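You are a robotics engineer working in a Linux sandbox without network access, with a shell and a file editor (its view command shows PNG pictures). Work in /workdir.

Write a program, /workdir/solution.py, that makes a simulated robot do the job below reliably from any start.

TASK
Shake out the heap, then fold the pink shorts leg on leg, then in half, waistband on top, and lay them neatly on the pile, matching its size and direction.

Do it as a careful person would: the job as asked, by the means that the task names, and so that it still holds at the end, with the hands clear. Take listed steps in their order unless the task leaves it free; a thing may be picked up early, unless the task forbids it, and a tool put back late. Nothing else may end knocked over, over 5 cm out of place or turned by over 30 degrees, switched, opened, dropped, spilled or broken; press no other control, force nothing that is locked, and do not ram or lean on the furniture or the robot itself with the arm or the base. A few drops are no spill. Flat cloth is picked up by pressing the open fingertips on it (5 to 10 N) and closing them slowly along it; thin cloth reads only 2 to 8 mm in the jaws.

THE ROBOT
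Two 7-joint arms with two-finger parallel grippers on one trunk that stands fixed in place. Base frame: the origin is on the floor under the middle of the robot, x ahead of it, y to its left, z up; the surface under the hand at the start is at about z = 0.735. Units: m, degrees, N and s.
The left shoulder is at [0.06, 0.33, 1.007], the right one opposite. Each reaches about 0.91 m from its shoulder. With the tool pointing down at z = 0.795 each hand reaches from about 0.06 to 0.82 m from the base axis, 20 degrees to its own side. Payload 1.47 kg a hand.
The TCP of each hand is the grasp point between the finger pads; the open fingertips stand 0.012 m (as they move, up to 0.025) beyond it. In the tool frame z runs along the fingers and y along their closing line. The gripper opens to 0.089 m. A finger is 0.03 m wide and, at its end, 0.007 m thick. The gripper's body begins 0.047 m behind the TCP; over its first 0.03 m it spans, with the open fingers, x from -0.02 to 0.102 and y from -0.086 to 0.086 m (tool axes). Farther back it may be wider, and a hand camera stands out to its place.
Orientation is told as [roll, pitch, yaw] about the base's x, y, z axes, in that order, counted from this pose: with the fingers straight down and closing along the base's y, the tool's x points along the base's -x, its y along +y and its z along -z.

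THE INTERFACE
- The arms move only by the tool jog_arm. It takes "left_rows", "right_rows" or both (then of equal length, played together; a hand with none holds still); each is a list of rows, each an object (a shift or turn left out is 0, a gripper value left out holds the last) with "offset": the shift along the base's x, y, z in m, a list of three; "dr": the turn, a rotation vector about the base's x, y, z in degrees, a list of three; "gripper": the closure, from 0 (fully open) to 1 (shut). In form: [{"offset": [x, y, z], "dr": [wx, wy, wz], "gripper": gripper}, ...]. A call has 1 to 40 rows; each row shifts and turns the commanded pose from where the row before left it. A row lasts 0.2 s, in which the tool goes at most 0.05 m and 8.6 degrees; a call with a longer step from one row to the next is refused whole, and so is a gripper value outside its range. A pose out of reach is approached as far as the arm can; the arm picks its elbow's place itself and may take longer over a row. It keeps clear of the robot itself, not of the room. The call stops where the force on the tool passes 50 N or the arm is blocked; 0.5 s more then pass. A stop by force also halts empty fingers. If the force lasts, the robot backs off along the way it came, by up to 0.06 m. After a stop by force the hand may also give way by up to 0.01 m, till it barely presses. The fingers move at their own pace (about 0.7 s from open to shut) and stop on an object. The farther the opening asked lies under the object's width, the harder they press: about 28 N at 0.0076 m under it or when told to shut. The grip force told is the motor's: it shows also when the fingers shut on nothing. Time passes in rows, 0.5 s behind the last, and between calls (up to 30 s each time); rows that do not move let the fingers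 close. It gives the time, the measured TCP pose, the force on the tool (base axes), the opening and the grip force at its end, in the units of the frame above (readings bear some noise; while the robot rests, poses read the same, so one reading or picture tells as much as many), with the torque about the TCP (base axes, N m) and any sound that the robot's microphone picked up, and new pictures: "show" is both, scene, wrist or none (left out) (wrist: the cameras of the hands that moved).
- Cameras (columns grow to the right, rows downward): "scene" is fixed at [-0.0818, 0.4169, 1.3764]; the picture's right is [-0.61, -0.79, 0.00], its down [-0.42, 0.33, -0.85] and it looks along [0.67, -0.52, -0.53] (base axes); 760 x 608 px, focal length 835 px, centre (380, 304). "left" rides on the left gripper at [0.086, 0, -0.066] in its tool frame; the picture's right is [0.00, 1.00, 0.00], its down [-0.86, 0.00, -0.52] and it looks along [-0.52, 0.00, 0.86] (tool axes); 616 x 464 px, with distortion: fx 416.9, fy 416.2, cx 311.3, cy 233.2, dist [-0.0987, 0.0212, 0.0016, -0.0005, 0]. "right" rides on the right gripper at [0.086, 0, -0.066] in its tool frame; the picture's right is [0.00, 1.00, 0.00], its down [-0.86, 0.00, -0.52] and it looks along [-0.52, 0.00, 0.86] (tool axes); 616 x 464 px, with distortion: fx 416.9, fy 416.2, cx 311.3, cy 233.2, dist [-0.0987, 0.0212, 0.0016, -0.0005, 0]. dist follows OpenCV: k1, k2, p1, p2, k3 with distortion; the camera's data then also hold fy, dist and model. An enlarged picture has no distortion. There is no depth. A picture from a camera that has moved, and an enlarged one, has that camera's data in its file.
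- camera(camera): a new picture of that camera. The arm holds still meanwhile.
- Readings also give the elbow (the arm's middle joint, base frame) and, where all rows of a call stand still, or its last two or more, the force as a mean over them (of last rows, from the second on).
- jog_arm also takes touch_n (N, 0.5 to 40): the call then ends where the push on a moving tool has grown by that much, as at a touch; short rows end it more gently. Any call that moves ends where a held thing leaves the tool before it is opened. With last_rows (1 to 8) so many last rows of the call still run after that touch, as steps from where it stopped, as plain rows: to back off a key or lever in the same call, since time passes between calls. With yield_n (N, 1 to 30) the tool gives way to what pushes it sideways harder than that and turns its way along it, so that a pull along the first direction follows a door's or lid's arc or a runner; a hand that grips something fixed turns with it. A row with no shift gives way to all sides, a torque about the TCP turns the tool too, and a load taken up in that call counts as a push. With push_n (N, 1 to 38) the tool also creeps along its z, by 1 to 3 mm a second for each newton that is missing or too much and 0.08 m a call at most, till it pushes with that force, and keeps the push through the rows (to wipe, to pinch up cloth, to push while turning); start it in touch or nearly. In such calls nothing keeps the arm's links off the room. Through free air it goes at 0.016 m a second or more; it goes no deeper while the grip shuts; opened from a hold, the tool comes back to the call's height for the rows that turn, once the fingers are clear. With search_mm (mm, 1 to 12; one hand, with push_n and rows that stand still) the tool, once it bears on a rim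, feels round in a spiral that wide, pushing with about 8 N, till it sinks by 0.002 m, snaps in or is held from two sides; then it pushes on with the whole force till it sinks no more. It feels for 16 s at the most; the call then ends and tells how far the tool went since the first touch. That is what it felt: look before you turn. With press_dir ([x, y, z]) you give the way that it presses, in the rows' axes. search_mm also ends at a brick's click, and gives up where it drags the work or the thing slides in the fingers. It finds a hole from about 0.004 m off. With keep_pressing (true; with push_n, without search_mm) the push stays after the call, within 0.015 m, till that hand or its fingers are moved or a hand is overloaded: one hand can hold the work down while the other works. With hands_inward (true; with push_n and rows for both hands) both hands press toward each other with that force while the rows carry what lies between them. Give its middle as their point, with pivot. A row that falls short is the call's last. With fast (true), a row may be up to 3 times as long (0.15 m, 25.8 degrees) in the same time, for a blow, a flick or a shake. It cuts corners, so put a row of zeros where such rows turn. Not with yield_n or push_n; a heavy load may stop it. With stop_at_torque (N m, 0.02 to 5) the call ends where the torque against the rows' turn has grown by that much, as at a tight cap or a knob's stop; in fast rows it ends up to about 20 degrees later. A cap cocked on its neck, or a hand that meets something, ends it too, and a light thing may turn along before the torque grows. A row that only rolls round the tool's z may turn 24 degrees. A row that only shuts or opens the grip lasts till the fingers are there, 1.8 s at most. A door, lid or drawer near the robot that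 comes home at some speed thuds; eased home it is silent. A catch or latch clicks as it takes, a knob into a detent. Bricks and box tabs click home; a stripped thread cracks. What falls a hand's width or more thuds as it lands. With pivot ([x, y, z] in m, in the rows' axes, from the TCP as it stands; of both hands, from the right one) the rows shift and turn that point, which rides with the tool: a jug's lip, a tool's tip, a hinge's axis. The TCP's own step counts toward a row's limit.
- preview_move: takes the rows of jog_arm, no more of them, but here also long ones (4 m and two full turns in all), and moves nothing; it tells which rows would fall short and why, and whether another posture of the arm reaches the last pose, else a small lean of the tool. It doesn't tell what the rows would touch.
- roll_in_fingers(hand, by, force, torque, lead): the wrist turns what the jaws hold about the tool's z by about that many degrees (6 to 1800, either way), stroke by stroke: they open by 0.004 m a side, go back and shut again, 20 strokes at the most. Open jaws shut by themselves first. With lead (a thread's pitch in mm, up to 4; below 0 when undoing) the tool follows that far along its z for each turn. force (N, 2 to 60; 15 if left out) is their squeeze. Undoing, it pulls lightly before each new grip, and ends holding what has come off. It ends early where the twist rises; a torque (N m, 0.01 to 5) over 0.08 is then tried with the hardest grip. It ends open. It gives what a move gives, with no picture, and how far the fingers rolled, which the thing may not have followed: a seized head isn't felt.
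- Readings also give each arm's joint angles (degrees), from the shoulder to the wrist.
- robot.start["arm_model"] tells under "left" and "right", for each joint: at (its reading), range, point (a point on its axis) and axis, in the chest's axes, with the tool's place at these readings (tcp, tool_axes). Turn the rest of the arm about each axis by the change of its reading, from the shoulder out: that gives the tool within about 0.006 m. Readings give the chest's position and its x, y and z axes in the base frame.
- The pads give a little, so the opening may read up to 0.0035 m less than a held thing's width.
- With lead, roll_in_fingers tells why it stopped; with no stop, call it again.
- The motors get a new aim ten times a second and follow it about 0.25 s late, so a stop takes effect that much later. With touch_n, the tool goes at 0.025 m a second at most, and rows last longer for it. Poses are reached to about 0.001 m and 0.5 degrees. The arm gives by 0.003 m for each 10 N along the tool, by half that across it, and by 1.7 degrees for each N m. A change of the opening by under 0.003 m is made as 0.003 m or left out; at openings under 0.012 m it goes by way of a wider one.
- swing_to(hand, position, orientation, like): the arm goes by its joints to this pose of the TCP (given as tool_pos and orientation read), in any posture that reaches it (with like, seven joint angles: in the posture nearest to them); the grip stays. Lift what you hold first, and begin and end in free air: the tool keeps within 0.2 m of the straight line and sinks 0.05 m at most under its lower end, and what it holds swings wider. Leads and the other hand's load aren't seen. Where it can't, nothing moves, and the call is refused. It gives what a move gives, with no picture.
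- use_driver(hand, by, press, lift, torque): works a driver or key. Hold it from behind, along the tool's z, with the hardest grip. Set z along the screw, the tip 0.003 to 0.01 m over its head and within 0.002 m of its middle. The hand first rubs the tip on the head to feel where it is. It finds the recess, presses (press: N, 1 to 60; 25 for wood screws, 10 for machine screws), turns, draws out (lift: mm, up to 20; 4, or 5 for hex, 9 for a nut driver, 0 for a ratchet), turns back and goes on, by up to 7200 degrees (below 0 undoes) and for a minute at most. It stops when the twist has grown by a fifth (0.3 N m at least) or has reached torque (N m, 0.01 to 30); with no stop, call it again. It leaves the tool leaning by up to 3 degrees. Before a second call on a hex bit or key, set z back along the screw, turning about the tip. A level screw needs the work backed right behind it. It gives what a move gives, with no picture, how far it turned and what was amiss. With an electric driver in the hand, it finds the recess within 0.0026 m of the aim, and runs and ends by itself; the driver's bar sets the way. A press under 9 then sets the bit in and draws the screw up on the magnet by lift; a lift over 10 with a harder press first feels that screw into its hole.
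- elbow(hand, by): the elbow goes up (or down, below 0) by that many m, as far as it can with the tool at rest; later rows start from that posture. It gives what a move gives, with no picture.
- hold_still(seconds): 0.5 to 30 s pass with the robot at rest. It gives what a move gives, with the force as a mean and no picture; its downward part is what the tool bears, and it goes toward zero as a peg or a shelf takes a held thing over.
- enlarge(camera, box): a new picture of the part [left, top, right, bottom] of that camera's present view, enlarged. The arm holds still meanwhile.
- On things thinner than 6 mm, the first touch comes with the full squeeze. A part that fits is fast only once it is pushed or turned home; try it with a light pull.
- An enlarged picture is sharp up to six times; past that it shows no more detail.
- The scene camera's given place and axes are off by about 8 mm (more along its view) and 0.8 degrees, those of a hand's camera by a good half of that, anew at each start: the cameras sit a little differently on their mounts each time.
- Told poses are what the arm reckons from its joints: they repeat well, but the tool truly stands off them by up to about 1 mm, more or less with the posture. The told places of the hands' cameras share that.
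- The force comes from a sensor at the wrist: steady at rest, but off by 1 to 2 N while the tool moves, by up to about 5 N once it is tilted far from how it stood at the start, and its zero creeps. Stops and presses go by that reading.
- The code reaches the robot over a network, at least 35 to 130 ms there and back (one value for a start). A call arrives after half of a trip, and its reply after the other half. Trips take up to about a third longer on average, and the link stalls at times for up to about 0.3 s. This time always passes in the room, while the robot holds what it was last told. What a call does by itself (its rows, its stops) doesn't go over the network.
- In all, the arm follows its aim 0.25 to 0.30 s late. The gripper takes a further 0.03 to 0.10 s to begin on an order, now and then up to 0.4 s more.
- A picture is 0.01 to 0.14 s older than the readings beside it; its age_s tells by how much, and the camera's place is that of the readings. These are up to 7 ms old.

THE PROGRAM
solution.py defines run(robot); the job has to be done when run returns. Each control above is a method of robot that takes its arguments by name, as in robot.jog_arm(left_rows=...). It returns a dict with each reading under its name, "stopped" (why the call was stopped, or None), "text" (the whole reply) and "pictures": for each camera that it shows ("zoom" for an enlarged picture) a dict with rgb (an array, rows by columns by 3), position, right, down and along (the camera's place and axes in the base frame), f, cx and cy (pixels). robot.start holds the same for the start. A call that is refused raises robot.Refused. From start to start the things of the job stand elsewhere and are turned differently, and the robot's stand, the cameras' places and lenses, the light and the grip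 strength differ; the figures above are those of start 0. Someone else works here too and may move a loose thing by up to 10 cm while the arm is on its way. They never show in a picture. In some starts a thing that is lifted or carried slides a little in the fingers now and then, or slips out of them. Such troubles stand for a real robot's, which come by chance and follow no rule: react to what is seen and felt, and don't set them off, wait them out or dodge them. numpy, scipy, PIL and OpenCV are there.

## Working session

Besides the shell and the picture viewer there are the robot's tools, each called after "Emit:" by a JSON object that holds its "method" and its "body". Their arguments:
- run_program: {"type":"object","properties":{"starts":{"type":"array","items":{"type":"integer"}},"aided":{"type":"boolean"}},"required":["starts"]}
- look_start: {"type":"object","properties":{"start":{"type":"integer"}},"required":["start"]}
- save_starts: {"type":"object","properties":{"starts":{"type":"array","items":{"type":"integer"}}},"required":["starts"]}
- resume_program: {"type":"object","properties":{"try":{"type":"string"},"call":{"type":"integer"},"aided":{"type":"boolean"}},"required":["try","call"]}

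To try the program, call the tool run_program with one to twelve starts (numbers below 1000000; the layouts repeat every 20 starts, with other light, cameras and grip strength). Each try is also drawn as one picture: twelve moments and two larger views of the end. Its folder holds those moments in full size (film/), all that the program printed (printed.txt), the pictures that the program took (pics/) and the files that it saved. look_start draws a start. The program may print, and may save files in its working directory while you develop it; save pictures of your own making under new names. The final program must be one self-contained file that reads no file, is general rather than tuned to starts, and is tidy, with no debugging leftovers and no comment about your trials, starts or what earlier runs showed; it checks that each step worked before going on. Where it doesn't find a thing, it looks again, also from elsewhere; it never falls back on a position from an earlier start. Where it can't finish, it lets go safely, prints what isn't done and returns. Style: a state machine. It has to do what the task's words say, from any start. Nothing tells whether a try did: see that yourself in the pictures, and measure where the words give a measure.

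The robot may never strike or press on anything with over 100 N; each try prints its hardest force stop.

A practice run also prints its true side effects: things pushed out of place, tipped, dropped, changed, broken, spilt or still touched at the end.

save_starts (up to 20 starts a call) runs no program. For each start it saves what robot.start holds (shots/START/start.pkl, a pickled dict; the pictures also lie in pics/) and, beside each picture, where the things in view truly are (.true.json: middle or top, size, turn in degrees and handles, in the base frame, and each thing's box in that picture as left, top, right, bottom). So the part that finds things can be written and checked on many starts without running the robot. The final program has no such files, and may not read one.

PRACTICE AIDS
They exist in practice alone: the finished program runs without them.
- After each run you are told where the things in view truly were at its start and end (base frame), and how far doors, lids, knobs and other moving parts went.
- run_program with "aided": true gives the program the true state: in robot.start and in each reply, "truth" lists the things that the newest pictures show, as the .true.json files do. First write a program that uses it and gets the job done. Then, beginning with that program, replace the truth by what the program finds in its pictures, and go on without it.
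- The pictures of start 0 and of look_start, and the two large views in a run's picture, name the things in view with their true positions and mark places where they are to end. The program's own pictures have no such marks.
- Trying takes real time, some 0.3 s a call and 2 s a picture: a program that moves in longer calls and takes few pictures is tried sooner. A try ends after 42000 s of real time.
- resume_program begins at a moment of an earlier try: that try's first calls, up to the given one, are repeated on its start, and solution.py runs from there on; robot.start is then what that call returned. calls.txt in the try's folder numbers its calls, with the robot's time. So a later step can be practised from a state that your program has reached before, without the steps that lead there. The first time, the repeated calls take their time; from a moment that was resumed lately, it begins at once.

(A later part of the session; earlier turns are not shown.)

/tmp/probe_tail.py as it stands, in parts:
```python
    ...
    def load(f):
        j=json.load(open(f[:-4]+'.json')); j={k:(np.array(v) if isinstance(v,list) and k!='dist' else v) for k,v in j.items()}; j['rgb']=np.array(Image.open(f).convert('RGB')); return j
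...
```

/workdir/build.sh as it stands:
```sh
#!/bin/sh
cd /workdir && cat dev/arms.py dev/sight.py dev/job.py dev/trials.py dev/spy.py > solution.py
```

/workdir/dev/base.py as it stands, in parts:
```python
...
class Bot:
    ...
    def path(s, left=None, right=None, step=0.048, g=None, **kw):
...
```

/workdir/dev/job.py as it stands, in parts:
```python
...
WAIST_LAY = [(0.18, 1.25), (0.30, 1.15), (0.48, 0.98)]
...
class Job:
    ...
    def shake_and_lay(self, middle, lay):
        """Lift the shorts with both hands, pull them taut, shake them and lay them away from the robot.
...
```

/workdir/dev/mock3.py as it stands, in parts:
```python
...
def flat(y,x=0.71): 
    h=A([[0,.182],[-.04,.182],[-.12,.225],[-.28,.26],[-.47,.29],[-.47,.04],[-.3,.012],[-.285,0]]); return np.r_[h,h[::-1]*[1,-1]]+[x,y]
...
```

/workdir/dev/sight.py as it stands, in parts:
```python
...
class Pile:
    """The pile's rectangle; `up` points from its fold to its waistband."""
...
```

```bash
cd /workdir && cat dev/job.py
```

```text
TABLE_VIEW = camera_pose(LEFT, [0.355, 0.33, 1.485])
TAIL_VIEW = camera_pose(RIGHT, [0.36, 0.06, 1.25], [0, 0.15, -1])
PILE_VIEW = camera_pose(RIGHT, [0.38, -0.10, 1.46])
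SPARE_VIEWS = [(RIGHT, PILE_VIEW), (RIGHT, camera_pose(RIGHT, [0.37, -0.17, 1.44], [0.08, 0, -1])),
               (LEFT, camera_pose(LEFT, [0.355, 0.45, 1.45], [0.1, 0.2, -1]))]

# Pinches to try in turn: the opening, and how far outside the place the outer pad starts.
EDGE_BITES = [(0.042, 0.008), (0.057, -0.01), (0.07, 0.012)]
HEAP_BITES = [(0.06, 0.0), (0.075, -0.018), (0.085, 0.004)]
PLEAT_BITES = [(0.06, 0.03), (0.075, 0.0375), (0.086, 0.043)]

# The hands' way (x, z) from where the hanging cloth first meets the table.
WIDE_LAY = [(0.17, 1.16), (0.20, 1.10), (0.33, 1.04), (0.50, 0.93)]
WAIST_LAY = [(0.18, 1.25), (0.30, 1.15), (0.48, 0.98)]

# How far to the left of the crotch the left hem is let go, so that its corner falls clear of the other leg.
BERTH = 0.023

TIME_LIMIT = 1400
REDO_LIMIT = 900
STRICT_LIMIT = 550
SETBACK_LIMIT = 12
UNDONE = ["they aren't folded and laid on the pile"]


class Job:
    """The state machine. Each state is a method that returns the next one, or None at the end."""

    def __init__(self, robot):
        self.arms = Arms(robot)
        self.pile = self.plan = self.flat = self.strip = None
        self.tip = self.grips = self.up = self.gap = None
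        self.shakes = self.rounds = self.waist_tries = self.hem_tries = 0
        self.berth, self.aim, self.faults = BERTH, vec(0, 0), UNDONE

    def run(self):
        state, setbacks = self.unwind, 0
        while state and self.arms.readings["t"] < TIME_LIMIT and setbacks < SETBACK_LIMIT:
            print(state.__name__)
            try:
                state = state()
            except (Setback, ValueError, self.arms.robot.Refused) as trouble:
                print(f"Setback in {state.__name__}: {trouble}")
                setbacks += 1
                self.let_go()
                state = None if state == self.stand_clear else self.look if self.pile else self.find_pile
        if state:
            self.let_go()
        print("Not done with the shorts: " + "; ".join(self.faults) if self.faults else "The shorts are on the pile.")

    def may_redo(self):
        return self.arms.readings["t"] < REDO_LIMIT

    # Seeing

    def view(self, hand, pose):
        """A picture from a pose, with the other hand out of the way unless it holds the cloth."""
        ways = {other: [PARK[other]] for other in BOTH if not self.arms.holds(other)}
        ways[hand] = [pose]
        return self.arms.move(ways, 0.12, opening=FULL_OPENING, show="wrist")["pictures"][hand]

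    def chart(self, hand, picture, height=CLOTH, detail=0.0007):
        """A plan of the pink cloth in a picture, sharpened by enlargements to `detail` metres a pixel."""
        pictures, pink = [picture], largest_patch(colour_masks(picture["rgb"])["pink"])
        if pink.any():
            size = vec(*pink.shape[::-1])
            tile = size * detail * picture["f"] / (picture["position"][2] - height)
            box = cv2.boundingRect(pink)
            first, last = vec(*box[:2]) - 12, vec(*box[:2]) + box[2:] + 12 - tile
            counts = 1 + np.ceil(np.maximum(last - first, 0) / (tile - 16)).astype(int)
            for column in np.linspace(first[0], last[0], counts[0]):
                for row in np.linspace(first[1], last[1], counts[1]):
                    corner = np.clip([column, row], 0, size - tile)
                    pictures.append(self.arms.zoom(hand, [*corner, *(corner + tile)]))
        return Plan(pictures, height)

    def search(self, views, read):
        """What `read` makes of the first view that shows the thing."""
        for hand, pose in views[:-1]:
            try:
                return read(hand, self.view(hand, pose))
            except Setback as trouble:
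                print(f"Looking again: {trouble}")
        return read(views[-1][0], self.view(*views[-1]))

    def glance(self, hand, pose):
        return Plan([self.view(hand, pose)], CLOTH)

    # Handling

    def pinch_pose(self, hand, grip, opening, gap, swivel):
        """The pose for a pinch at an edge, turned by up to `swivel` where that spares a lean."""
        edge, inward, near = grip
        options = []
        for turn in np.linspace(-swivel, swivel, 7):
            way = bearing(heading(inward) + turn)
            middle = edge + way * (opening / 2 - gap)
            yaw = near + wrap(heading(way) - 90 - near, 180)
            pose = reach(hand, *(middle + way * 0.012), TABLE + 0.03, yaw, lean=left_of(way))
            lean = np.linalg.norm(pose[4:])
            pose[:2] = middle - axes_of(pose)[:2, 2] * 0.025 + unit(pose[4:]) * min(lean / 8, 1) * 0.012
            options.append((lean + 0.3 * abs(turn) + 3000 * overreach(hand, pose), pose, way))
        return min(options, key=lambda option: option[0])[1:]

    def pinch(self, grips, bites, swivel=0, thickness=0.0):
        """Press the open fingertips on the cloth and close them along it, till they hold `thickness`.

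        A grip is (place, way into the cloth, yaw to stay near). At an edge the inner pad stays
        where it is, and the outer one sweeps the cloth against it."""
        arms = self.arms
        for opening, gap in bites:
            ways, rows = {}, {}
            on_pile = [hand for hand, grip in grips.items() if self.pile.is_under(grip[0] + grip[1] * 0.02, 0.025)]
            for hand, grip in grips.items():
                pose, way = self.pinch_pose(hand, grip, opening, gap, swivel)
                low = tips_at(pose, opening, PILE_TOP + 0.016 if hand in on_pile else TABLE + 0.011)
                above, here = reach(hand, *low[:2], 0.86, low[3], low[4:]), arms.pose(hand)
                clear = reach(hand, min(low[0], 0.46), (here[1] + low[1]) / 2, 1.04, (here[3] + low[3]) / 2)
                ways[hand] = [clear if here[2] > 1.1 else vec(*here[:2], max(here[2], 0.8), *here[3:]), above, low]
                sweep = [*(way * (opening / 2 - 0.003) / 6 * (bites is EDGE_BITES)), 0.0]
                rows[hand] = [{}] * (14 if on_pile else 5)
                rows[hand] += [{"gripper": closure(opening * k / 6), "offset": sweep} for k in range(5, -1, -1)] + [{}]
            arms.move(ways, [0.12, 0.1, 0.04], opening=opening)
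            arms.jog(rows, push_n=7, press_dir=[0, 0, -1])
            grips = {hand: grip for hand, grip in grips.items()
                     if not arms.holds(hand) or arms.opening(hand) < thickness}
            if not grips:
                return
            arms.set_opening(grips, opening)
        raise Setback("the fingers caught too little cloth")

    def pinch_pair(self, left, right, near):
        """Pinch two edges so that neither wrist has far to turn when the hands come side by side."""
        turn = wrap(90 - heading(left[0] - right[0]))
        self.pinch({LEFT: (*left, near[0] - turn / 2), RIGHT: (*right, near[1] - turn / 2)}, EDGE_BITES, swivel=45)

    def check_hold(self, hands=BOTH):
        if not all(self.arms.holds(hand) for hand in hands):
            raise Setback("the cloth slipped out of the fingers")

    def release(self, outward, height=TABLE + 0.011, stroke=0.04):
        """Open, and leave by skimming outward, which lays over what stood up in the jaws."""
        arms, ways = self.arms, {}
        arms.set_opening(outward, 0.04)
        for hand, way in outward.items():
            here = arms.pose(hand)
            end = tips_at(reach(hand, *(here[:2] + way * stroke), *here[2:4], here[4:]), 0.04, height)
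            ways[hand] = [end, reach(hand, *end[:2], height + 0.13, end[3], end[4:])]
        arms.move(ways, [0.015, 0.045])

    def carry(self, way, step, **options):
        """Move both hands through pairs of poses."""
        self.arms.move({hand: [pair[hand] for pair in way] for hand in BOTH}, step, **options)
        self.check_hold()

    def turn_over(self, ends, height, lead=None):
        """Carry corners in low arcs to places just above the cloth; each end is (place, turn)."""
        tracks = {}
        for hand, (place, turn) in ends.items():
            here = self.arms.pose(hand)
            end = tips_at(reach(hand, *place, TABLE + 0.035, here[3] + turn, lean=vec(1, 0)), 0.004, TABLE + 0.013)
            tracks[hand] = []
            for phase in np.linspace(0, 1, 16)[1:-1]:
                share = ((1 - np.cos(np.pi * phase)) / 2) ** (0.65 if hand == lead else 1)
                pose = shifted(here + (end - here) * share, z=height * np.sin(np.pi * phase))
                tracks[hand].append(reach(hand, *pose[:4], pose[4:]))
            tracks[hand] += [shifted(end, z=0.006), end]
        self.arms.play(tracks)
        self.check_hold(ends)

    def shake_and_trail(self, edge, bites):
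        """Hang the shorts by an edge from the left hand, shake them and lay them out in a line toward the left."""
        arms, y, inward = self.arms, max(self.pile.left_edge + 0.06, 0.03), self.plan.inward(edge)
        arms.move({RIGHT: [shifted(PARK[RIGHT], y=np.clip(edge[1] - 0.08, -0.2, 0))]}, 0.1)
        self.pinch({LEFT: (edge + inward * 0.025 * self.pile.is_under(edge, 0.03), inward, 180)}, bites, swivel=45)
        here = arms.pose(LEFT)
        arms.move({LEFT: [reach(LEFT, *here[:2], here[2] + 0.06, here[3], here[4:]), reach(LEFT, 0.4, 0.25, 1.15),
                          reach(LEFT, 0.37, y + 0.1, 1.48)]}, [0.04, 0.1, 0.1])
        self.check_hold([LEFT])
        top = reach(LEFT, 0.37, y, 1.485)
        arms.play({LEFT: [shifted(top, z=z) for z in (-0.02, -0.13, -0.01, -0.13, -0.01, -0.13, 0, 0)]})
        way = [reach(LEFT, 0.37, y + s, 1.485 - s * 0.96) for s in (0.15, 0.35, 0.7)]
        arms.move({LEFT: way + [reach(LEFT, 0.37, y + 0.77, TABLE + 0.05)]}, [0.06, 0.075, 0.075, 0.045])
        self.check_hold([LEFT])

    def shake_and_lay(self, middle, lay):
        """Lift the shorts with both hands, pull them taut, shake them and lay them away from the robot.

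        `middle` gives the y of the middle between the hands for a distance between them."""
        arms = self.arms
        start = {hand: arms.pose(hand) for hand in BOTH}
        span = start[LEFT][:2] - start[RIGHT][:2]
        width = np.linalg.norm(span) - 0.015
        yaw = {hand: side * np.clip(side * (start[hand][3] + wrap(90 - heading(span))), 60, 280)
               for hand, side in SIDE.items()}

        def pair(x, z, tilt=0.0):
            return {hand: reach(hand, x, middle(width) + side * width / 2, z, yaw[hand], (tilt, 0))
                    for hand, side in SIDE.items()}

        high, stretch = pair(0.34, 1.27), np.clip(0.74 - width, 0.005, 0.18)
        high[LEFT][4:] = reach(LEFT, *shifted(high[LEFT], y=stretch)[:3])[4:]
        lifted = {hand: reach(hand, *pose[:2], pose[2] + 0.06, pose[3], pose[4:]) for hand, pose in start.items()}
        self.carry([lifted, pair(0.42, 1.03), high], [0.04, 0.09, 0.09])
        arms.move({LEFT: [shifted(arms.pose(LEFT), y=stretch)]}, 0.005, touch_n=2.5)
        width = arms.pose(LEFT)[1] - arms.pose(RIGHT)[1] - 0.003
        self.carry([pair(0.32, 1.29), pair(0.39, 1.24)] * 3 + [pair(0.32, 1.29)], [0.06] + [0.12] * 6)
        down = {hand: tips_at(pose, 0.004, TABLE + 0.012) for hand, pose in pair(0.68, TABLE + 0.04, 15).items()}
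        way = [pair(x, z, max(0.0, 40 * (x - 0.3))) for x, z in lay + [(0.65, TABLE + 0.08)]]
        self.carry(way + [down], [0.06] + [0.046] * len(lay) + [0.03])

    def lay_wide(self):
        """Lay the shorts out between two far corners, which bares the waistband."""
        edge = self.pile.left_edge
        self.shake_and_lay(lambda width: max(0.05, edge + (0.07 if width > 0.55 else 0.13)) + width / 2, WIDE_LAY)
        self.release({LEFT: bearing(70), RIGHT: bearing(-50)})

    def let_go(self):
        """Put down whatever is held, on the free table, and draw both hands back."""
        arms = self.arms

        def withdraw(hand):
            arms.set_opening([hand], 0.06)
            here = arms.pose(hand)
            above = reach(hand, *here[:2], max(here[2], TABLE + 0.15), here[3], here[4:])
            arms.move({hand: [above, PARK[hand]]}, [0.04, 0.1])

        def put_down(hands):
            poses = {hand: arms.pose(hand) for hand in hands}
            shift = vec(0.45, 0.27) - np.mean([pose[:2] for pose in poses.values()], axis=0)
            arms.move({hand: [reach(hand, *(pose[:2] + shift), z, pose[3]) for z in (max(pose[2], 1.1), TABLE + 0.11)]
                       for hand, pose in poses.items()})

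        holding = [hand for hand in BOTH if arms.holds(hand) and arms.pose(hand)[2] > TABLE + 0.16]
        steps = [(withdraw, hand) for hand in BOTH if hand not in holding]
        steps += [(put_down, holding)] * bool(holding) + [(withdraw, hand) for hand in holding]
        for step, hands in steps:
            try:
                step(hands)
            except (Setback, arms.robot.Refused) as trouble:
                print(f"Setback while letting go: {trouble}")

    # States

    def unwind(self):
        """Turn both wrists the way that their joints allow."""
        self.arms.move({hand: [vec(*PARK[hand][:3], 90 * side, 0, 0)] for hand, side in SIDE.items()}, 0.1)
        return self.find_pile

    def find_pile(self):
        self.arms.untwist()
        self.pile = self.search(SPARE_VIEWS[:2], lambda hand, picture: Pile(picture))
        return self.look

    def look(self):
        """See how the shorts lie, and choose the next step by it."""
        self.plan = plan = self.search([(LEFT, TABLE_VIEW)] + SPARE_VIEWS, self.chart)
        self.arms.move({RIGHT: [PARK[RIGHT]]}, 0.1)
        self.arms.untwist()
        if not self.shakes or plan.area < 0.105:
            return self.shake_heap
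        self.flat = flat = Flat(plan)
        if (flat.is_spread() and abs(heading(flat.up)) < 12 and within(flat.top[0], 0.66, 0.77)
                and within(flat.crotch[1], self.pile.left_edge + 0.315, 0.38)):
            return self.spread_legs
        seam, ways = plan.band()
        self.grips = plan.band_grips(seam, ways)
        if len(self.grips) == 2 and dist(self.grips[0][0], self.grips[1][0]) > 0.235 and self.waist_tries < 3:
            return self.take_waist
        if np.ptp(plan.outline[:, 1]) > 0.56 and np.ptp(plan.outline[:, 0]) > 0.3 and self.hem_tries < 2:
            return self.take_hems
        self.tip = plan.sharpest_tip(seam)
        return self.take_tip if self.rounds % 2 else self.shake_heap

    def shake_heap(self):
        """Shake the shorts out by any edge."""
        plan = self.plan
        edge = plan.farthest(bearing((20, 100, 60, 150)[self.shakes % 4]))
        if edge[0] > 0.72 or edge[1] < self.pile.left_edge + 0.05:
            edge = plan.farthest(bearing(90))
        self.shakes += 1
        self.shake_and_trail(edge, HEAP_BITES)
        self.release({LEFT: vec(0, 1)}, TABLE + 0.025, 0.03)
        self.plan = self.glance(LEFT, TABLE_VIEW)
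        self.tip = self.plan.farthest(vec(0, -1))
        return self.take_tip

    def take_tip(self):
        """Hang the shorts by a corner, so that the opposite one trails last."""
        self.rounds += 1
        self.waist_tries = self.hem_tries = 0
        self.shake_and_trail(self.tip, EDGE_BITES)
        return self.take_tail

    def take_tail(self):
        """Take the trailing corner too. A short trail means that the left hand holds no far corner."""
        self.plan = self.glance(RIGHT, TAIL_VIEW)
        self.tip = self.plan.farthest(vec(0, -1))
        if dist(self.tip, self.arms.pose(LEFT)[:2]) < 0.53 and self.rounds % 3:
            self.release({LEFT: vec(0, 1)}, TABLE + 0.025, 0.03)
            self.arms.move({LEFT: [PARK[LEFT]]}, 0.1)
            return self.take_tip
        self.pinch({RIGHT: (self.tip, self.plan.inward(self.tip), -180)}, EDGE_BITES, swivel=45)
        self.lay_wide()
        return self.look

    def take_hems(self):
        """Lay the shorts out anew by both outer hem corners.

        A notch in the far edge is the crotch, between the hems. A straight far edge is a diagonal,
        and the hem of the leg that hangs from its waist corner is nearest to the robot."""
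        self.hem_tries += 1
        plan = self.plan
        left, right = (plan.farthest(bearing(65 * side)) for side in SIDE.values())
        middle, near = (left + right) / 2, plan.farthest(vec(-1, 0))
        if plan.covers(middle) or dist(plan.nearest(middle), middle) < 0.04:
            left, right = (left, near) if near[1] < middle[1] else (near, right)
        self.pinch_pair((left, plan.inward(left)), (right, plan.inward(right)), (180, -180))
        self.lay_wide()
        return self.look

    def take_waist(self):
        """Shake the shorts out by both ends of the waistband and lay them flat."""
        self.waist_tries += 1
        right, left = sorted(self.grips, key=lambda grip: heading(grip[0] + vec(0.3, 0)))
        self.pinch_pair(left, right, (160, -160 if dist(left[0], right[0]) > 0.265 else -200))
        self.shake_and_lay(lambda width: max(0.27, self.pile.left_edge + 0.35), WAIST_LAY)
        self.release({hand: vec(1, 0) for hand in BOTH}, stroke=0.05)
        return self.look

    def spread_legs(self):
        """Draw the hems apart till the legs lie smooth, each as wide of the middle as the pile is wide."""
        flat, arms = self.flat, self.arms
        self.up = up = unit(flat.up + unit(flat.top - flat.crotch))
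        grips, places = {}, {}
        for hand, side in SIDE.items():
            seam = unit(flat.waist[hand] - flat.hem[hand])
            edge = self.plan.nearest(flat.hem[hand] + seam * 0.02 + left_of(seam) * side * 0.02)
            grips[hand] = (edge, -left_of(seam) * side, REST_YAW[hand])
            width = min(self.pile.size[1] + 0.011, dist(flat.hem[hand], flat.inner_hem[hand]) + 0.067)
            aside = width - abs((flat.waist[hand] - flat.top) @ left_of(up))
            drop = np.sqrt((dist(edge, flat.waist[hand]) - 0.005) ** 2 - aside ** 2)
            places[hand] = flat.waist[hand] + left_of(up) * side * aside - up * drop
        self.pinch(grips, EDGE_BITES, swivel=15)
        here = {hand: arms.pose(hand) for hand in BOTH}
        ends = {hand: tips_at(reach(hand, *places[hand], *here[hand][2:4], here[hand][4:]), 0.004, TABLE + 0.011)
                for hand in BOTH}
        self.carry([{hand: shifted((here[hand] + ends[hand]) / 2, z=0.012) for hand in BOTH}, ends], 0.012)
        self.release({RIGHT: -left_of(up)}, stroke=0.02)
        inseam = (flat.crotch - (places[LEFT] + places[RIGHT]) / 2) @ up
        self.gap = flat.crotch - up * (inseam - 0.04) + left_of(up) * self.berth
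        return self.hand_over

    def hand_over(self):
        """Bring the left hem between the legs, where the right hand can reach it."""
        self.arms.move({RIGHT: [vec(0.36, -0.05, 0.9, -180, 0, 0)]}, 0.1)
        self.turn_over({LEFT: (self.gap, 32)}, 0.09)
        self.release({LEFT: -left_of(self.up)}, stroke=0.025)
        return self.fold_legs

    def fold_legs(self):
        """Lay the left leg on the right one, by its waist corner and its hem corner."""
        plan, up, left = self.glance(LEFT, TABLE_VIEW), self.up, left_of(self.up)
        self.arms.untwist()
        flat = Flat(plan)
        seam = unit(flat.waist[LEFT] - self.gap)
        inward, inside = left_of(seam), self.gap + left_of(seam) * 0.015 + seam * 0.005
        side = plan.edge_from(inside, -inward, 0.06) if plan.covers(inside) else None
        hem = None if side is None else plan.edge_from(side + inward * 0.012, -seam, 0.07)
        if hem is None:
            self.berth = BERTH + (0.013 if plan.covers(inside) else -0.004)
            raise Setback("the hem's corner doesn't lie between the legs")
        self.pinch({LEFT: (flat.waist[LEFT] - up * 0.02 + left * 0.002, -left, 180),
                    RIGHT: (hem + seam * 0.02 - inward * 0.012, inward, -180)}, EDGE_BITES)
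        lower_seam = unit(flat.waist[RIGHT] - flat.hem[RIGHT])
        self.turn_over({LEFT: (flat.waist[RIGHT] - up * 0.015 + left * 0.017, 0),
                        RIGHT: (flat.hem[RIGHT] + lower_seam * 0.02 + left_of(lower_seam) * 0.018,
                                wrap(heading(lower_seam) - heading(seam)))}, 0.1, lead=RIGHT)
        self.release({hand: -left for hand in BOTH}, TABLE + 0.017, 0.035)
        return self.check_strip

    def check_strip(self):
        """See that leg lies on leg, and where the pile is now."""
        self.arms.tuck_elbow()
        self.arms.move({LEFT: [reach(LEFT, 0.5, 0.35, 0.98)], RIGHT: [PARK[RIGHT]]}, 0.1)
        self.arms.untwist()
        self.pile, self.plan = self.search(SPARE_VIEWS[:2], lambda hand, picture: (
            Pile(picture), self.chart(hand, picture, CLOTH + 0.003)))
        self.strip = Strip(self.plan, self.up)
        faults = self.strip.faults(self.pile)
        if not faults or not self.may_redo():
            return self.fold_in_half
        print("Beginning again: " + "; ".join(faults))
        return self.shake_heap

    def fold_in_half(self):
        """Lift the shorts where they are to fold, and lay them on the pile with the waistband on top.

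        The fold is slanted a little, which draws the hem's corner in where the legs lie too wide."""
        strip, pile, arms = self.strip, self.pile, self.arms
        stretch = np.clip(strip.length / SHORTS_LENGTH, 0.975, 1.025)
        depth, yaw = (pile.size[0] - 0.014) * stretch, {LEFT: 266, RIGHT: -90}
        slanted = bearing(heading(strip.up) + 80 * np.clip(strip.width - pile.size[1] - 0.012, -0.015, 0.025))
        start = strip.place(depth, 0.14) + left_of(slanted) * 0.14
        offsets = {LEFT: 0.033, RIGHT: strip.edges(depth)[1] - 0.02}
        self.pinch({hand: (start - left_of(slanted) * offsets[hand], -slanted, yaw[hand]) for hand in BOTH},
                   PLEAT_BITES, thickness=0.005)
        offsets[RIGHT] = offsets[LEFT] + dist(*(arms.pose(hand)[:2] for hand in BOTH))

        def pair(place, z, up, tilt=0.0):
            return {hand: reach(hand, *(place - left_of(up) * offsets[hand]), z,
                                min(yaw[hand] + heading(up), yaw[LEFT]), up * tilt) for hand in BOTH}

        up = bearing(heading(pile.up) - 1.6)
        end = pile.middle + frame_of(up) @ (vec(0.031 - pile.size[0] / 2, strip.width / 2 - 0.011) + self.aim)
        self.carry([pair(start, 0.9, slanted), pair(start, 1.07, slanted, 10)], 0.04)
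        arms.tuck_elbow()
        self.carry([pair((start + end + up * 0.26) / 2, 1.08, up, 25), pair(end + up * 0.26, 1.055, up, 42)], 0.04)
        arms.tuck_elbow()
        self.carry([pair(end + up * 0.19, 0.995, up, 35), pair(end + up * 0.03, 0.84, up, 5)], [0.03, 0.035])
        down = {hand: tips_at(pose, 0.008, PILE_TOP + 0.018) for hand, pose in pair(end, PILE_TOP + 0.04, up).items()}
        self.carry([down], 0.012, touch_n=12)
        self.release({hand: -up for hand in BOTH}, PILE_TOP + 0.02, 0.035)
        return self.check_result

    def check_result(self):
        """Measure the shorts against the pile. If they aren't neat, begin again and allow for a small miss."""
        self.arms.move({LEFT: [reach(LEFT, 0.42, 0.2, 1.0, 230)], RIGHT: [reach(RIGHT, 0.42, -0.25, 1.0, -130)]}, 0.1)
        self.plan = self.chart(RIGHT, self.view(RIGHT, PILE_VIEW), PILE_TOP + 0.014, 0.0006)
        self.faults = self.pile.faults(self.plan, 0.015 if self.arms.readings["t"] < STRICT_LIMIT else 0.02)
        if not self.faults or not self.may_redo():
            return self.stand_clear
        print("Beginning again: " + "; ".join(self.faults))
        self.faults, miss = UNDONE, np.mean(self.pile.box(self.plan), axis=0)
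        if within(miss, -0.02, 0.02):
            self.aim -= 0.6 * miss
        return self.shake_heap

    def stand_clear(self):
        """End with both hands high above the table."""
        self.arms.move({LEFT: [TABLE_VIEW]}, 0.1)


def run(robot):
    Job(robot).run()
```

```bash
cd /workdir && sed -n 180,260p dev/sight.py; cat /tmp/pk.py; cat final.sh
```

```text
                        and within(dist(self.crotch, self.inner_hem[hand]), 0.165, 0.21) for hand in BOTH))


class Pile:
    """The pile's rectangle; `up` points from its fold to its waistband."""

    def __init__(self, picture):
        outline = Plan([picture], PILE_TOP, "blue").outline
        middle, _, angle = cv2.minAreaRect(outline.astype(np.float32))
        self.middle = vec(*middle)
        axes = [bearing(angle + 90 * k) for k in range(4)]
        self.up = min(axes, key=lambda up: np.max((outline - self.middle) @ (up - left_of(up))))
        for _ in range(2):
            frame = frame_of(self.up)
            along, across = ((outline - self.middle) @ frame).T
            fold = (along < along.min() + 0.02) & (abs(across - 0.015) < 0.1)
            side = (across > across.max() - 0.02) & (abs(along) < 0.1)
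            self.size = vec(np.ptp(along), np.ptp(across))
            if min(fold.sum(), side.sum()) < 100 or not within(self.size, (0.25, 0.28), (0.3, 0.335)):
                raise Setback("the pile doesn't show whole")
            slope = np.polyfit(along[side], across[side], 1)[0] - np.polyfit(across[fold], along[fold], 1)[0]
            self.middle = self.middle + frame @ vec(along.max() + along.min(), across.max() + across.min()) / 2
            self.up = unit(frame @ vec(1, slope / 2))
        self.left_edge = outline[:, 1].max()
        if abs(heading(self.up)) > 45:
            raise Setback("the pile's waistband isn't on its far side")

    def local(self, places):
        return (places - self.middle) @ frame_of(self.up)

    def is_under(self, place, margin):
        return bool(np.all(abs(self.local(place)) < self.size / 2 + margin))

    def box(self, plan):
        """Two opposite corners of the rectangle round the folded shorts, in the pile's frame."""
        spots = self.local(plan.outline)
        return spots.min(0), spots.max(0)

    def faults(self, plan, leeway):
        """What is wrong with the folded shorts, which may overhang the pile by `leeway`."""
        (low, high), (seam, ways) = self.box(plan), plan.band()
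        overhang = np.array([high, -low]) - self.size / 2
        band_on_top = (len(seam) > 20 and unit(ways.mean(0)) @ self.up > 0.97
                       and np.median(self.local(seam)[:, 0]) > high[0] - 0.075)
        bare = to_places(np.argwhere(plan.colours["blue"])[:, ::-1])
        checks = {
            "their edges aren't over the pile's": within(overhang, [(-0.018, -0.018), (-0.018, -0.008)], leeway),
            "the pile shows beside them": np.sum(bare[:, 0] > TABLE_EDGE + 0.01) * CELL ** 2 < 0.012,
            "their size isn't the pile's": within(high - low - self.size, (-0.014, -0.006), 0.025),
            "they aren't square": plan.area > 0.79 * np.prod(self.size),
            "something sticks out": plan.longest_flap() < 0.025,
            "they aren't smooth": plan.creases() < 0.005,
            "the waistband doesn't show on top": band_on_top or (plan.is_bleached() and len(seam) <= 20),
        }
        return [fault for fault, fine in checks.items() if not fine]


class Strip:
    """Shorts folded leg on leg: `corner` is where the middle fold meets the waistband's edge."""

    def __init__(self, plan, up):
        self.plan, self.up = plan, up
        for _ in range(2):
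            frame = frame_of(self.up)
            along, across = (plan.outline @ frame).T
            depth = np.percentile(along, 94) - along
            fold = (depth > 0.03) & (depth < 0.25) & (across > across.max() - 0.07)
            if fold.sum() < 100:
                raise Setback("the middle fold doesn't show")
            self.corner = frame @ vec(np.percentile(along, 94), np.median(across[fold]))
            self.up = unit(frame @ vec(1, np.polyfit(along[fold], across[fold], 1)[0]))
        self.spots = (self.corner - plan.outline) @ frame_of(self.up)
        self.length, self.width = self.spots.max(0)
        self.skew = wrap(heading(self.up) - heading(up))

    def place(self, depth, offset):
        return self.corner - self.up * depth - left_of(self.up) * offset

    def edges(self, depth):
        """How far the left and the right edge are from the fold's line, at a depth below the waistband's edge."""
        offsets = self.spots[np.argsort(abs(self.spots[:, 0] - depth))[:16], 1]
import sys,pickle; sys.path.insert(0,'/workdir/dev')
from t_u import *
def lefts(d):
    return [f for f in sorted(glob.glob(d+'/pics/*_left.png')) if (lambda j:j['position'][2]>1.42 and j['position'][1]>0.25)(json.load(open(f[:-4]+'.json')))]
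num=lambda f:int(os.path.basename(f)[:3])
def out(pile,p): 
    q=abs(pile.local(p))-pile.size/2
    return np.linalg.norm(np.maximum(q,0))+min(q.max(),0)
R=[]
for d in sorted(sum([glob.glob(f'runs/{r}_start*') for r in sys.argv[1:]],[])):
    f0=sorted(glob.glob(d+'/pics/*_right.png'))[1]; piles=[(num(f0),Pile(load(f0)))]
    for f in views(d):
        try: piles.append((num(f),Pile(load(f))))
        except Setback: pass
    fs=lefts(d)
    for a,b in zip(fs,fs[1:]):
        if num(b)-num(a)>30: continue
        try: P=Plan([load(a)],CLOTH); Q=Plan([load(b)],CLOTH)
        except Setback: continue
        if P.area<0.2 or not 0.16<Q.area<0.21: continue
        flat=Flat(P); before=[p for n,p in piles if n<num(a)][-1]; after=[p for n,p in piles if n>num(b)]
        if not after: continue
        after=after[0]; up=unit(flat.up+unit(flat.top-flat.crotch)); hand,side=RIGHT,-1
        seam=unit(flat.waist[hand]-flat.hem[hand]); edge=P.nearest(flat.hem[hand]+seam*0.02+left_of(seam)*side*0.02)
        width=min(before.size[1]+0.011,dist(flat.hem[hand],flat.inner_hem[hand])+0.067)
        aside=width-abs((flat.waist[hand]-flat.top)@left_of(up)); drop=np.sqrt((dist(edge,flat.waist[hand])-0.005)**2-aside**2)
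        place=flat.waist[hand]+left_of(up)*side*aside-up*drop
        R.append((round(1000*out(before,place)),name(a),'crotch-edge %d'%(1000*(flat.crotch[1]-before.left_edge)),'crotch y %d'%(1000*flat.crotch[1]),'up %.1f'%heading(up),np.round(place,3).tolist(),'shift',np.round(1000*(after.middle-before.middle)).tolist(),'turn %.1f'%(heading(after.up)-heading(before.up))))
R.sort()
for r in R[:30]: print(*r)
print(len(R),'others with shift>4:'); [print(*r) for r in R[30:] if np.hypot(*r[-2])>4]
print('crotch y',np.percentile([int(r[3].split()[-1]) for r in R],[0,10,50,90,100]),'c-e',np.percentile([int(r[2].split()[-1]) for r in R],[0,10,50,90,100]))
#!/bin/sh
cat dev/arms.py dev/sight.py dev/job.py > solution.py
```

```bash
cd /workdir && python3 - <<'E'
import re
s=open('dev/sight.py').read()
s=s.replace("""        self.left_edge = outline[:, 1].max()
""","""        self.left_edge = outline[:, 1].max()
        self.near_left_edge = outline[outline[:, 0] < 0.34, 1].max(initial=-1)
""")
open('dev/sight.py','w').write(s)
j=open('dev/job.py').read()
j=j.replace('''        """Shake the shorts out by both ends of the waistband and lay them flat."""
''','''        """Shake the shorts out by both ends of the waistband and lay them flat, with hand room beside the pile."""
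''')
j=j.replace("""        self.shake_and_lay(lambda width: max(0.27, self.pile.left_edge + 0.35), WAIST_LAY)
""","""        middle = max(0.27, self.pile.left_edge + 0.35, min(self.pile.near_left_edge + 0.405, 0.32))
        self.shake_and_lay(lambda width: middle, WAIST_LAY)
""")
open('dev/job.py','w').write(j)
E
diff old/job_026.py dev/job.py; diff old/sight_026.py dev/sight.py; ./build.sh; python3 dev/mock3.py 12 2>&1 | tail -15; ./final.sh; awk 'length>120' solution.py; python3 -c "import ast;ast.parse(open('/workdir/solution.py').read())"; diff old/final_026.py solution.py
```

```text
325c325
<         """Shake the shorts out by both ends of the waistband and lay them flat."""
---
>         """Shake the shorts out by both ends of the waistband and lay them flat, with hand room beside the pile."""
329c329,330
<         self.shake_and_lay(lambda width: max(0.27, self.pile.left_edge + 0.35), WAIST_LAY)
---
>         middle = max(0.27, self.pile.left_edge + 0.35, min(self.pile.near_left_edge + 0.405, 0.32))
>         self.shake_and_lay(lambda width: middle, WAIST_LAY)
203a204
>         self.near_left_edge = outline[outline[:, 0] < 0.34, 1].max(initial=-1)
-- look 77 143.4 -> spread_legs
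79 spread_legs arms 0.373 q4 167 145 [0.25 0.53 0.77] [0.26 0.01 0.77]
-- spread_legs 82 152.7 -> hand_over
-- hand_over 86 159.3 -> fold_legs
88 move arms 0.142 q4 82 65 [0.69 0.44 0.77] [0.32 0.3  0.77]
89 fold_legs arms 0.135 q4 83 58 [0.69 0.42 0.77] [0.31 0.32 0.77]
-- fold_legs 92 172.7 -> check_strip
swing right [ 38. -14.  -9. 118.  -2.  76.  30.]
-- check_strip 97 175.8 -> fold_in_half
101 move arms 0.191 q4 58 128 [ 0.6  -0.18  1.06] [ 0.62 -0.39  1.05]
-- fold_in_half 105 193.0 -> check_result
Beginning again: the waistband doesn't show on top
-- check_result 109 195.8 -> shake_heap
-- stand_clear 110 197.1 -> None
-- shake_heap 119 218.6 -> take_tip
476a477
>         self.near_left_edge = outline[outline[:, 0] < 0.34, 1].max(initial=-1)
870c871
<         """Shake the shorts out by both ends of the waistband and lay them flat."""
---
>         """Shake the shorts out by both ends of the waistband and lay them flat, with hand room beside the pile."""
874c875,876
<         self.shake_and_lay(lambda width: max(0.27, self.pile.left_edge + 0.35), WAIST_LAY)
---
>         middle = max(0.27, self.pile.left_edge + 0.35, min(self.pile.near_left_edge + 0.405, 0.32))
>         self.shake_and_lay(lambda width: middle, WAIST_LAY)
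```

```bash
cd /workdir && cat > /tmp/mid.py <<'E'
import sys; sys.path.insert(0,'/workdir/dev')
from t_u import *
seen={}
for d in sorted(glob.glob('runs/02[1-6]_start*')):
    n=int(d.split('start')[-1]); 
    f0=sorted(glob.glob(d+'/pics/*_right.png'))[1]
    try: p=Pile(load(f0))
    except Exception as e: print(n,e); continue
    old=max(.27,p.left_edge+.35); new=max(old,min(p.near_left_edge+.405,.32))
    seen.setdefault(n%20,[]).append((round(old,3),round(new,3)))
for k in sorted(seen): print(k,seen[k])
E
python3 /tmp/mid.py
```

```text
Traceback (most recent call last):
  File "/tmp/mid.py", line 6, in <module>
    f0=sorted(glob.glob(d+'/pics/*_right.png'))[1]
       ~~~~~~~~~~~~~~~~~~~~~~~~~~~~~~~~~~~~~~~~^^^
IndexError: list index out of range
```

```bash
cd /workdir && sed -i "s#glob.glob('runs/02\[1-6\]_start\*')#sum([glob.glob(f'runs/{r}_start*') for r in ('021','023','024','026')],[])#" /tmp/mid.py && python3 /tmp/mid.py; cp solution.py old/final_027.py; cp dev/job.py old/job_027.py; cp dev/sight.py old/sight_027.py
```

```text
0 [(0.27, np.float64(0.31)), (0.27, np.float64(0.3)), (0.27, np.float64(0.297))]
1 [(np.float64(0.328), np.float64(0.328)), (np.float64(0.328), np.float64(0.328)), (np.float64(0.314), 0.32)]
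2 [(0.27, 0.27), (0.27, 0.27), (0.27, 0.27)]
3 [(0.27, 0.27), (0.27, 0.27), (0.27, 0.27)]
4 [(0.27, np.float64(0.308)), (0.27, np.float64(0.313)), (0.27, np.float64(0.31))]
5 [(0.27, np.float64(0.277)), (np.float64(0.282), np.float64(0.291)), (np.float64(0.276), np.float64(0.28))]
6 [(np.float64(0.283), 0.32), (np.float64(0.285), 0.32), (np.float64(0.284), 0.32)]
7 [(np.float64(0.281), np.float64(0.281)), (np.float64(0.284), np.float64(0.284)), (np.float64(0.287), np.float64(0.287))]
8 [(0.27, 0.27), (0.27, 0.27)]
9 [(0.27, 0.27), (0.27, 0.27)]
10 [(0.27, 0.27), (0.27, 0.27)]
11 [(0.27, 0.27), (0.27, 0.27)]
12 [(0.27, 0.27), (0.27, 0.27)]
13 [(np.float64(0.285), np.float64(0.286)), (np.float64(0.28), np.float64(0.282))]
14 [(0.27, 0.27), (0.27, 0.27)]
15 [(np.float64(0.31), np.float64(0.31)), (np.float64(0.308), np.float64(0.308))]
16 [(0.27, 0.27), (0.27, 0.27)]
17 [(0.27, np.float64(0.279)), (0.27, np.float64(0.28))]
18 [(0.27, 0.27), (0.27, 0.27)]
19 [(np.float64(0.305), np.float64(0.318)), (np.float64(0.299), np.float64(0.309))]
```

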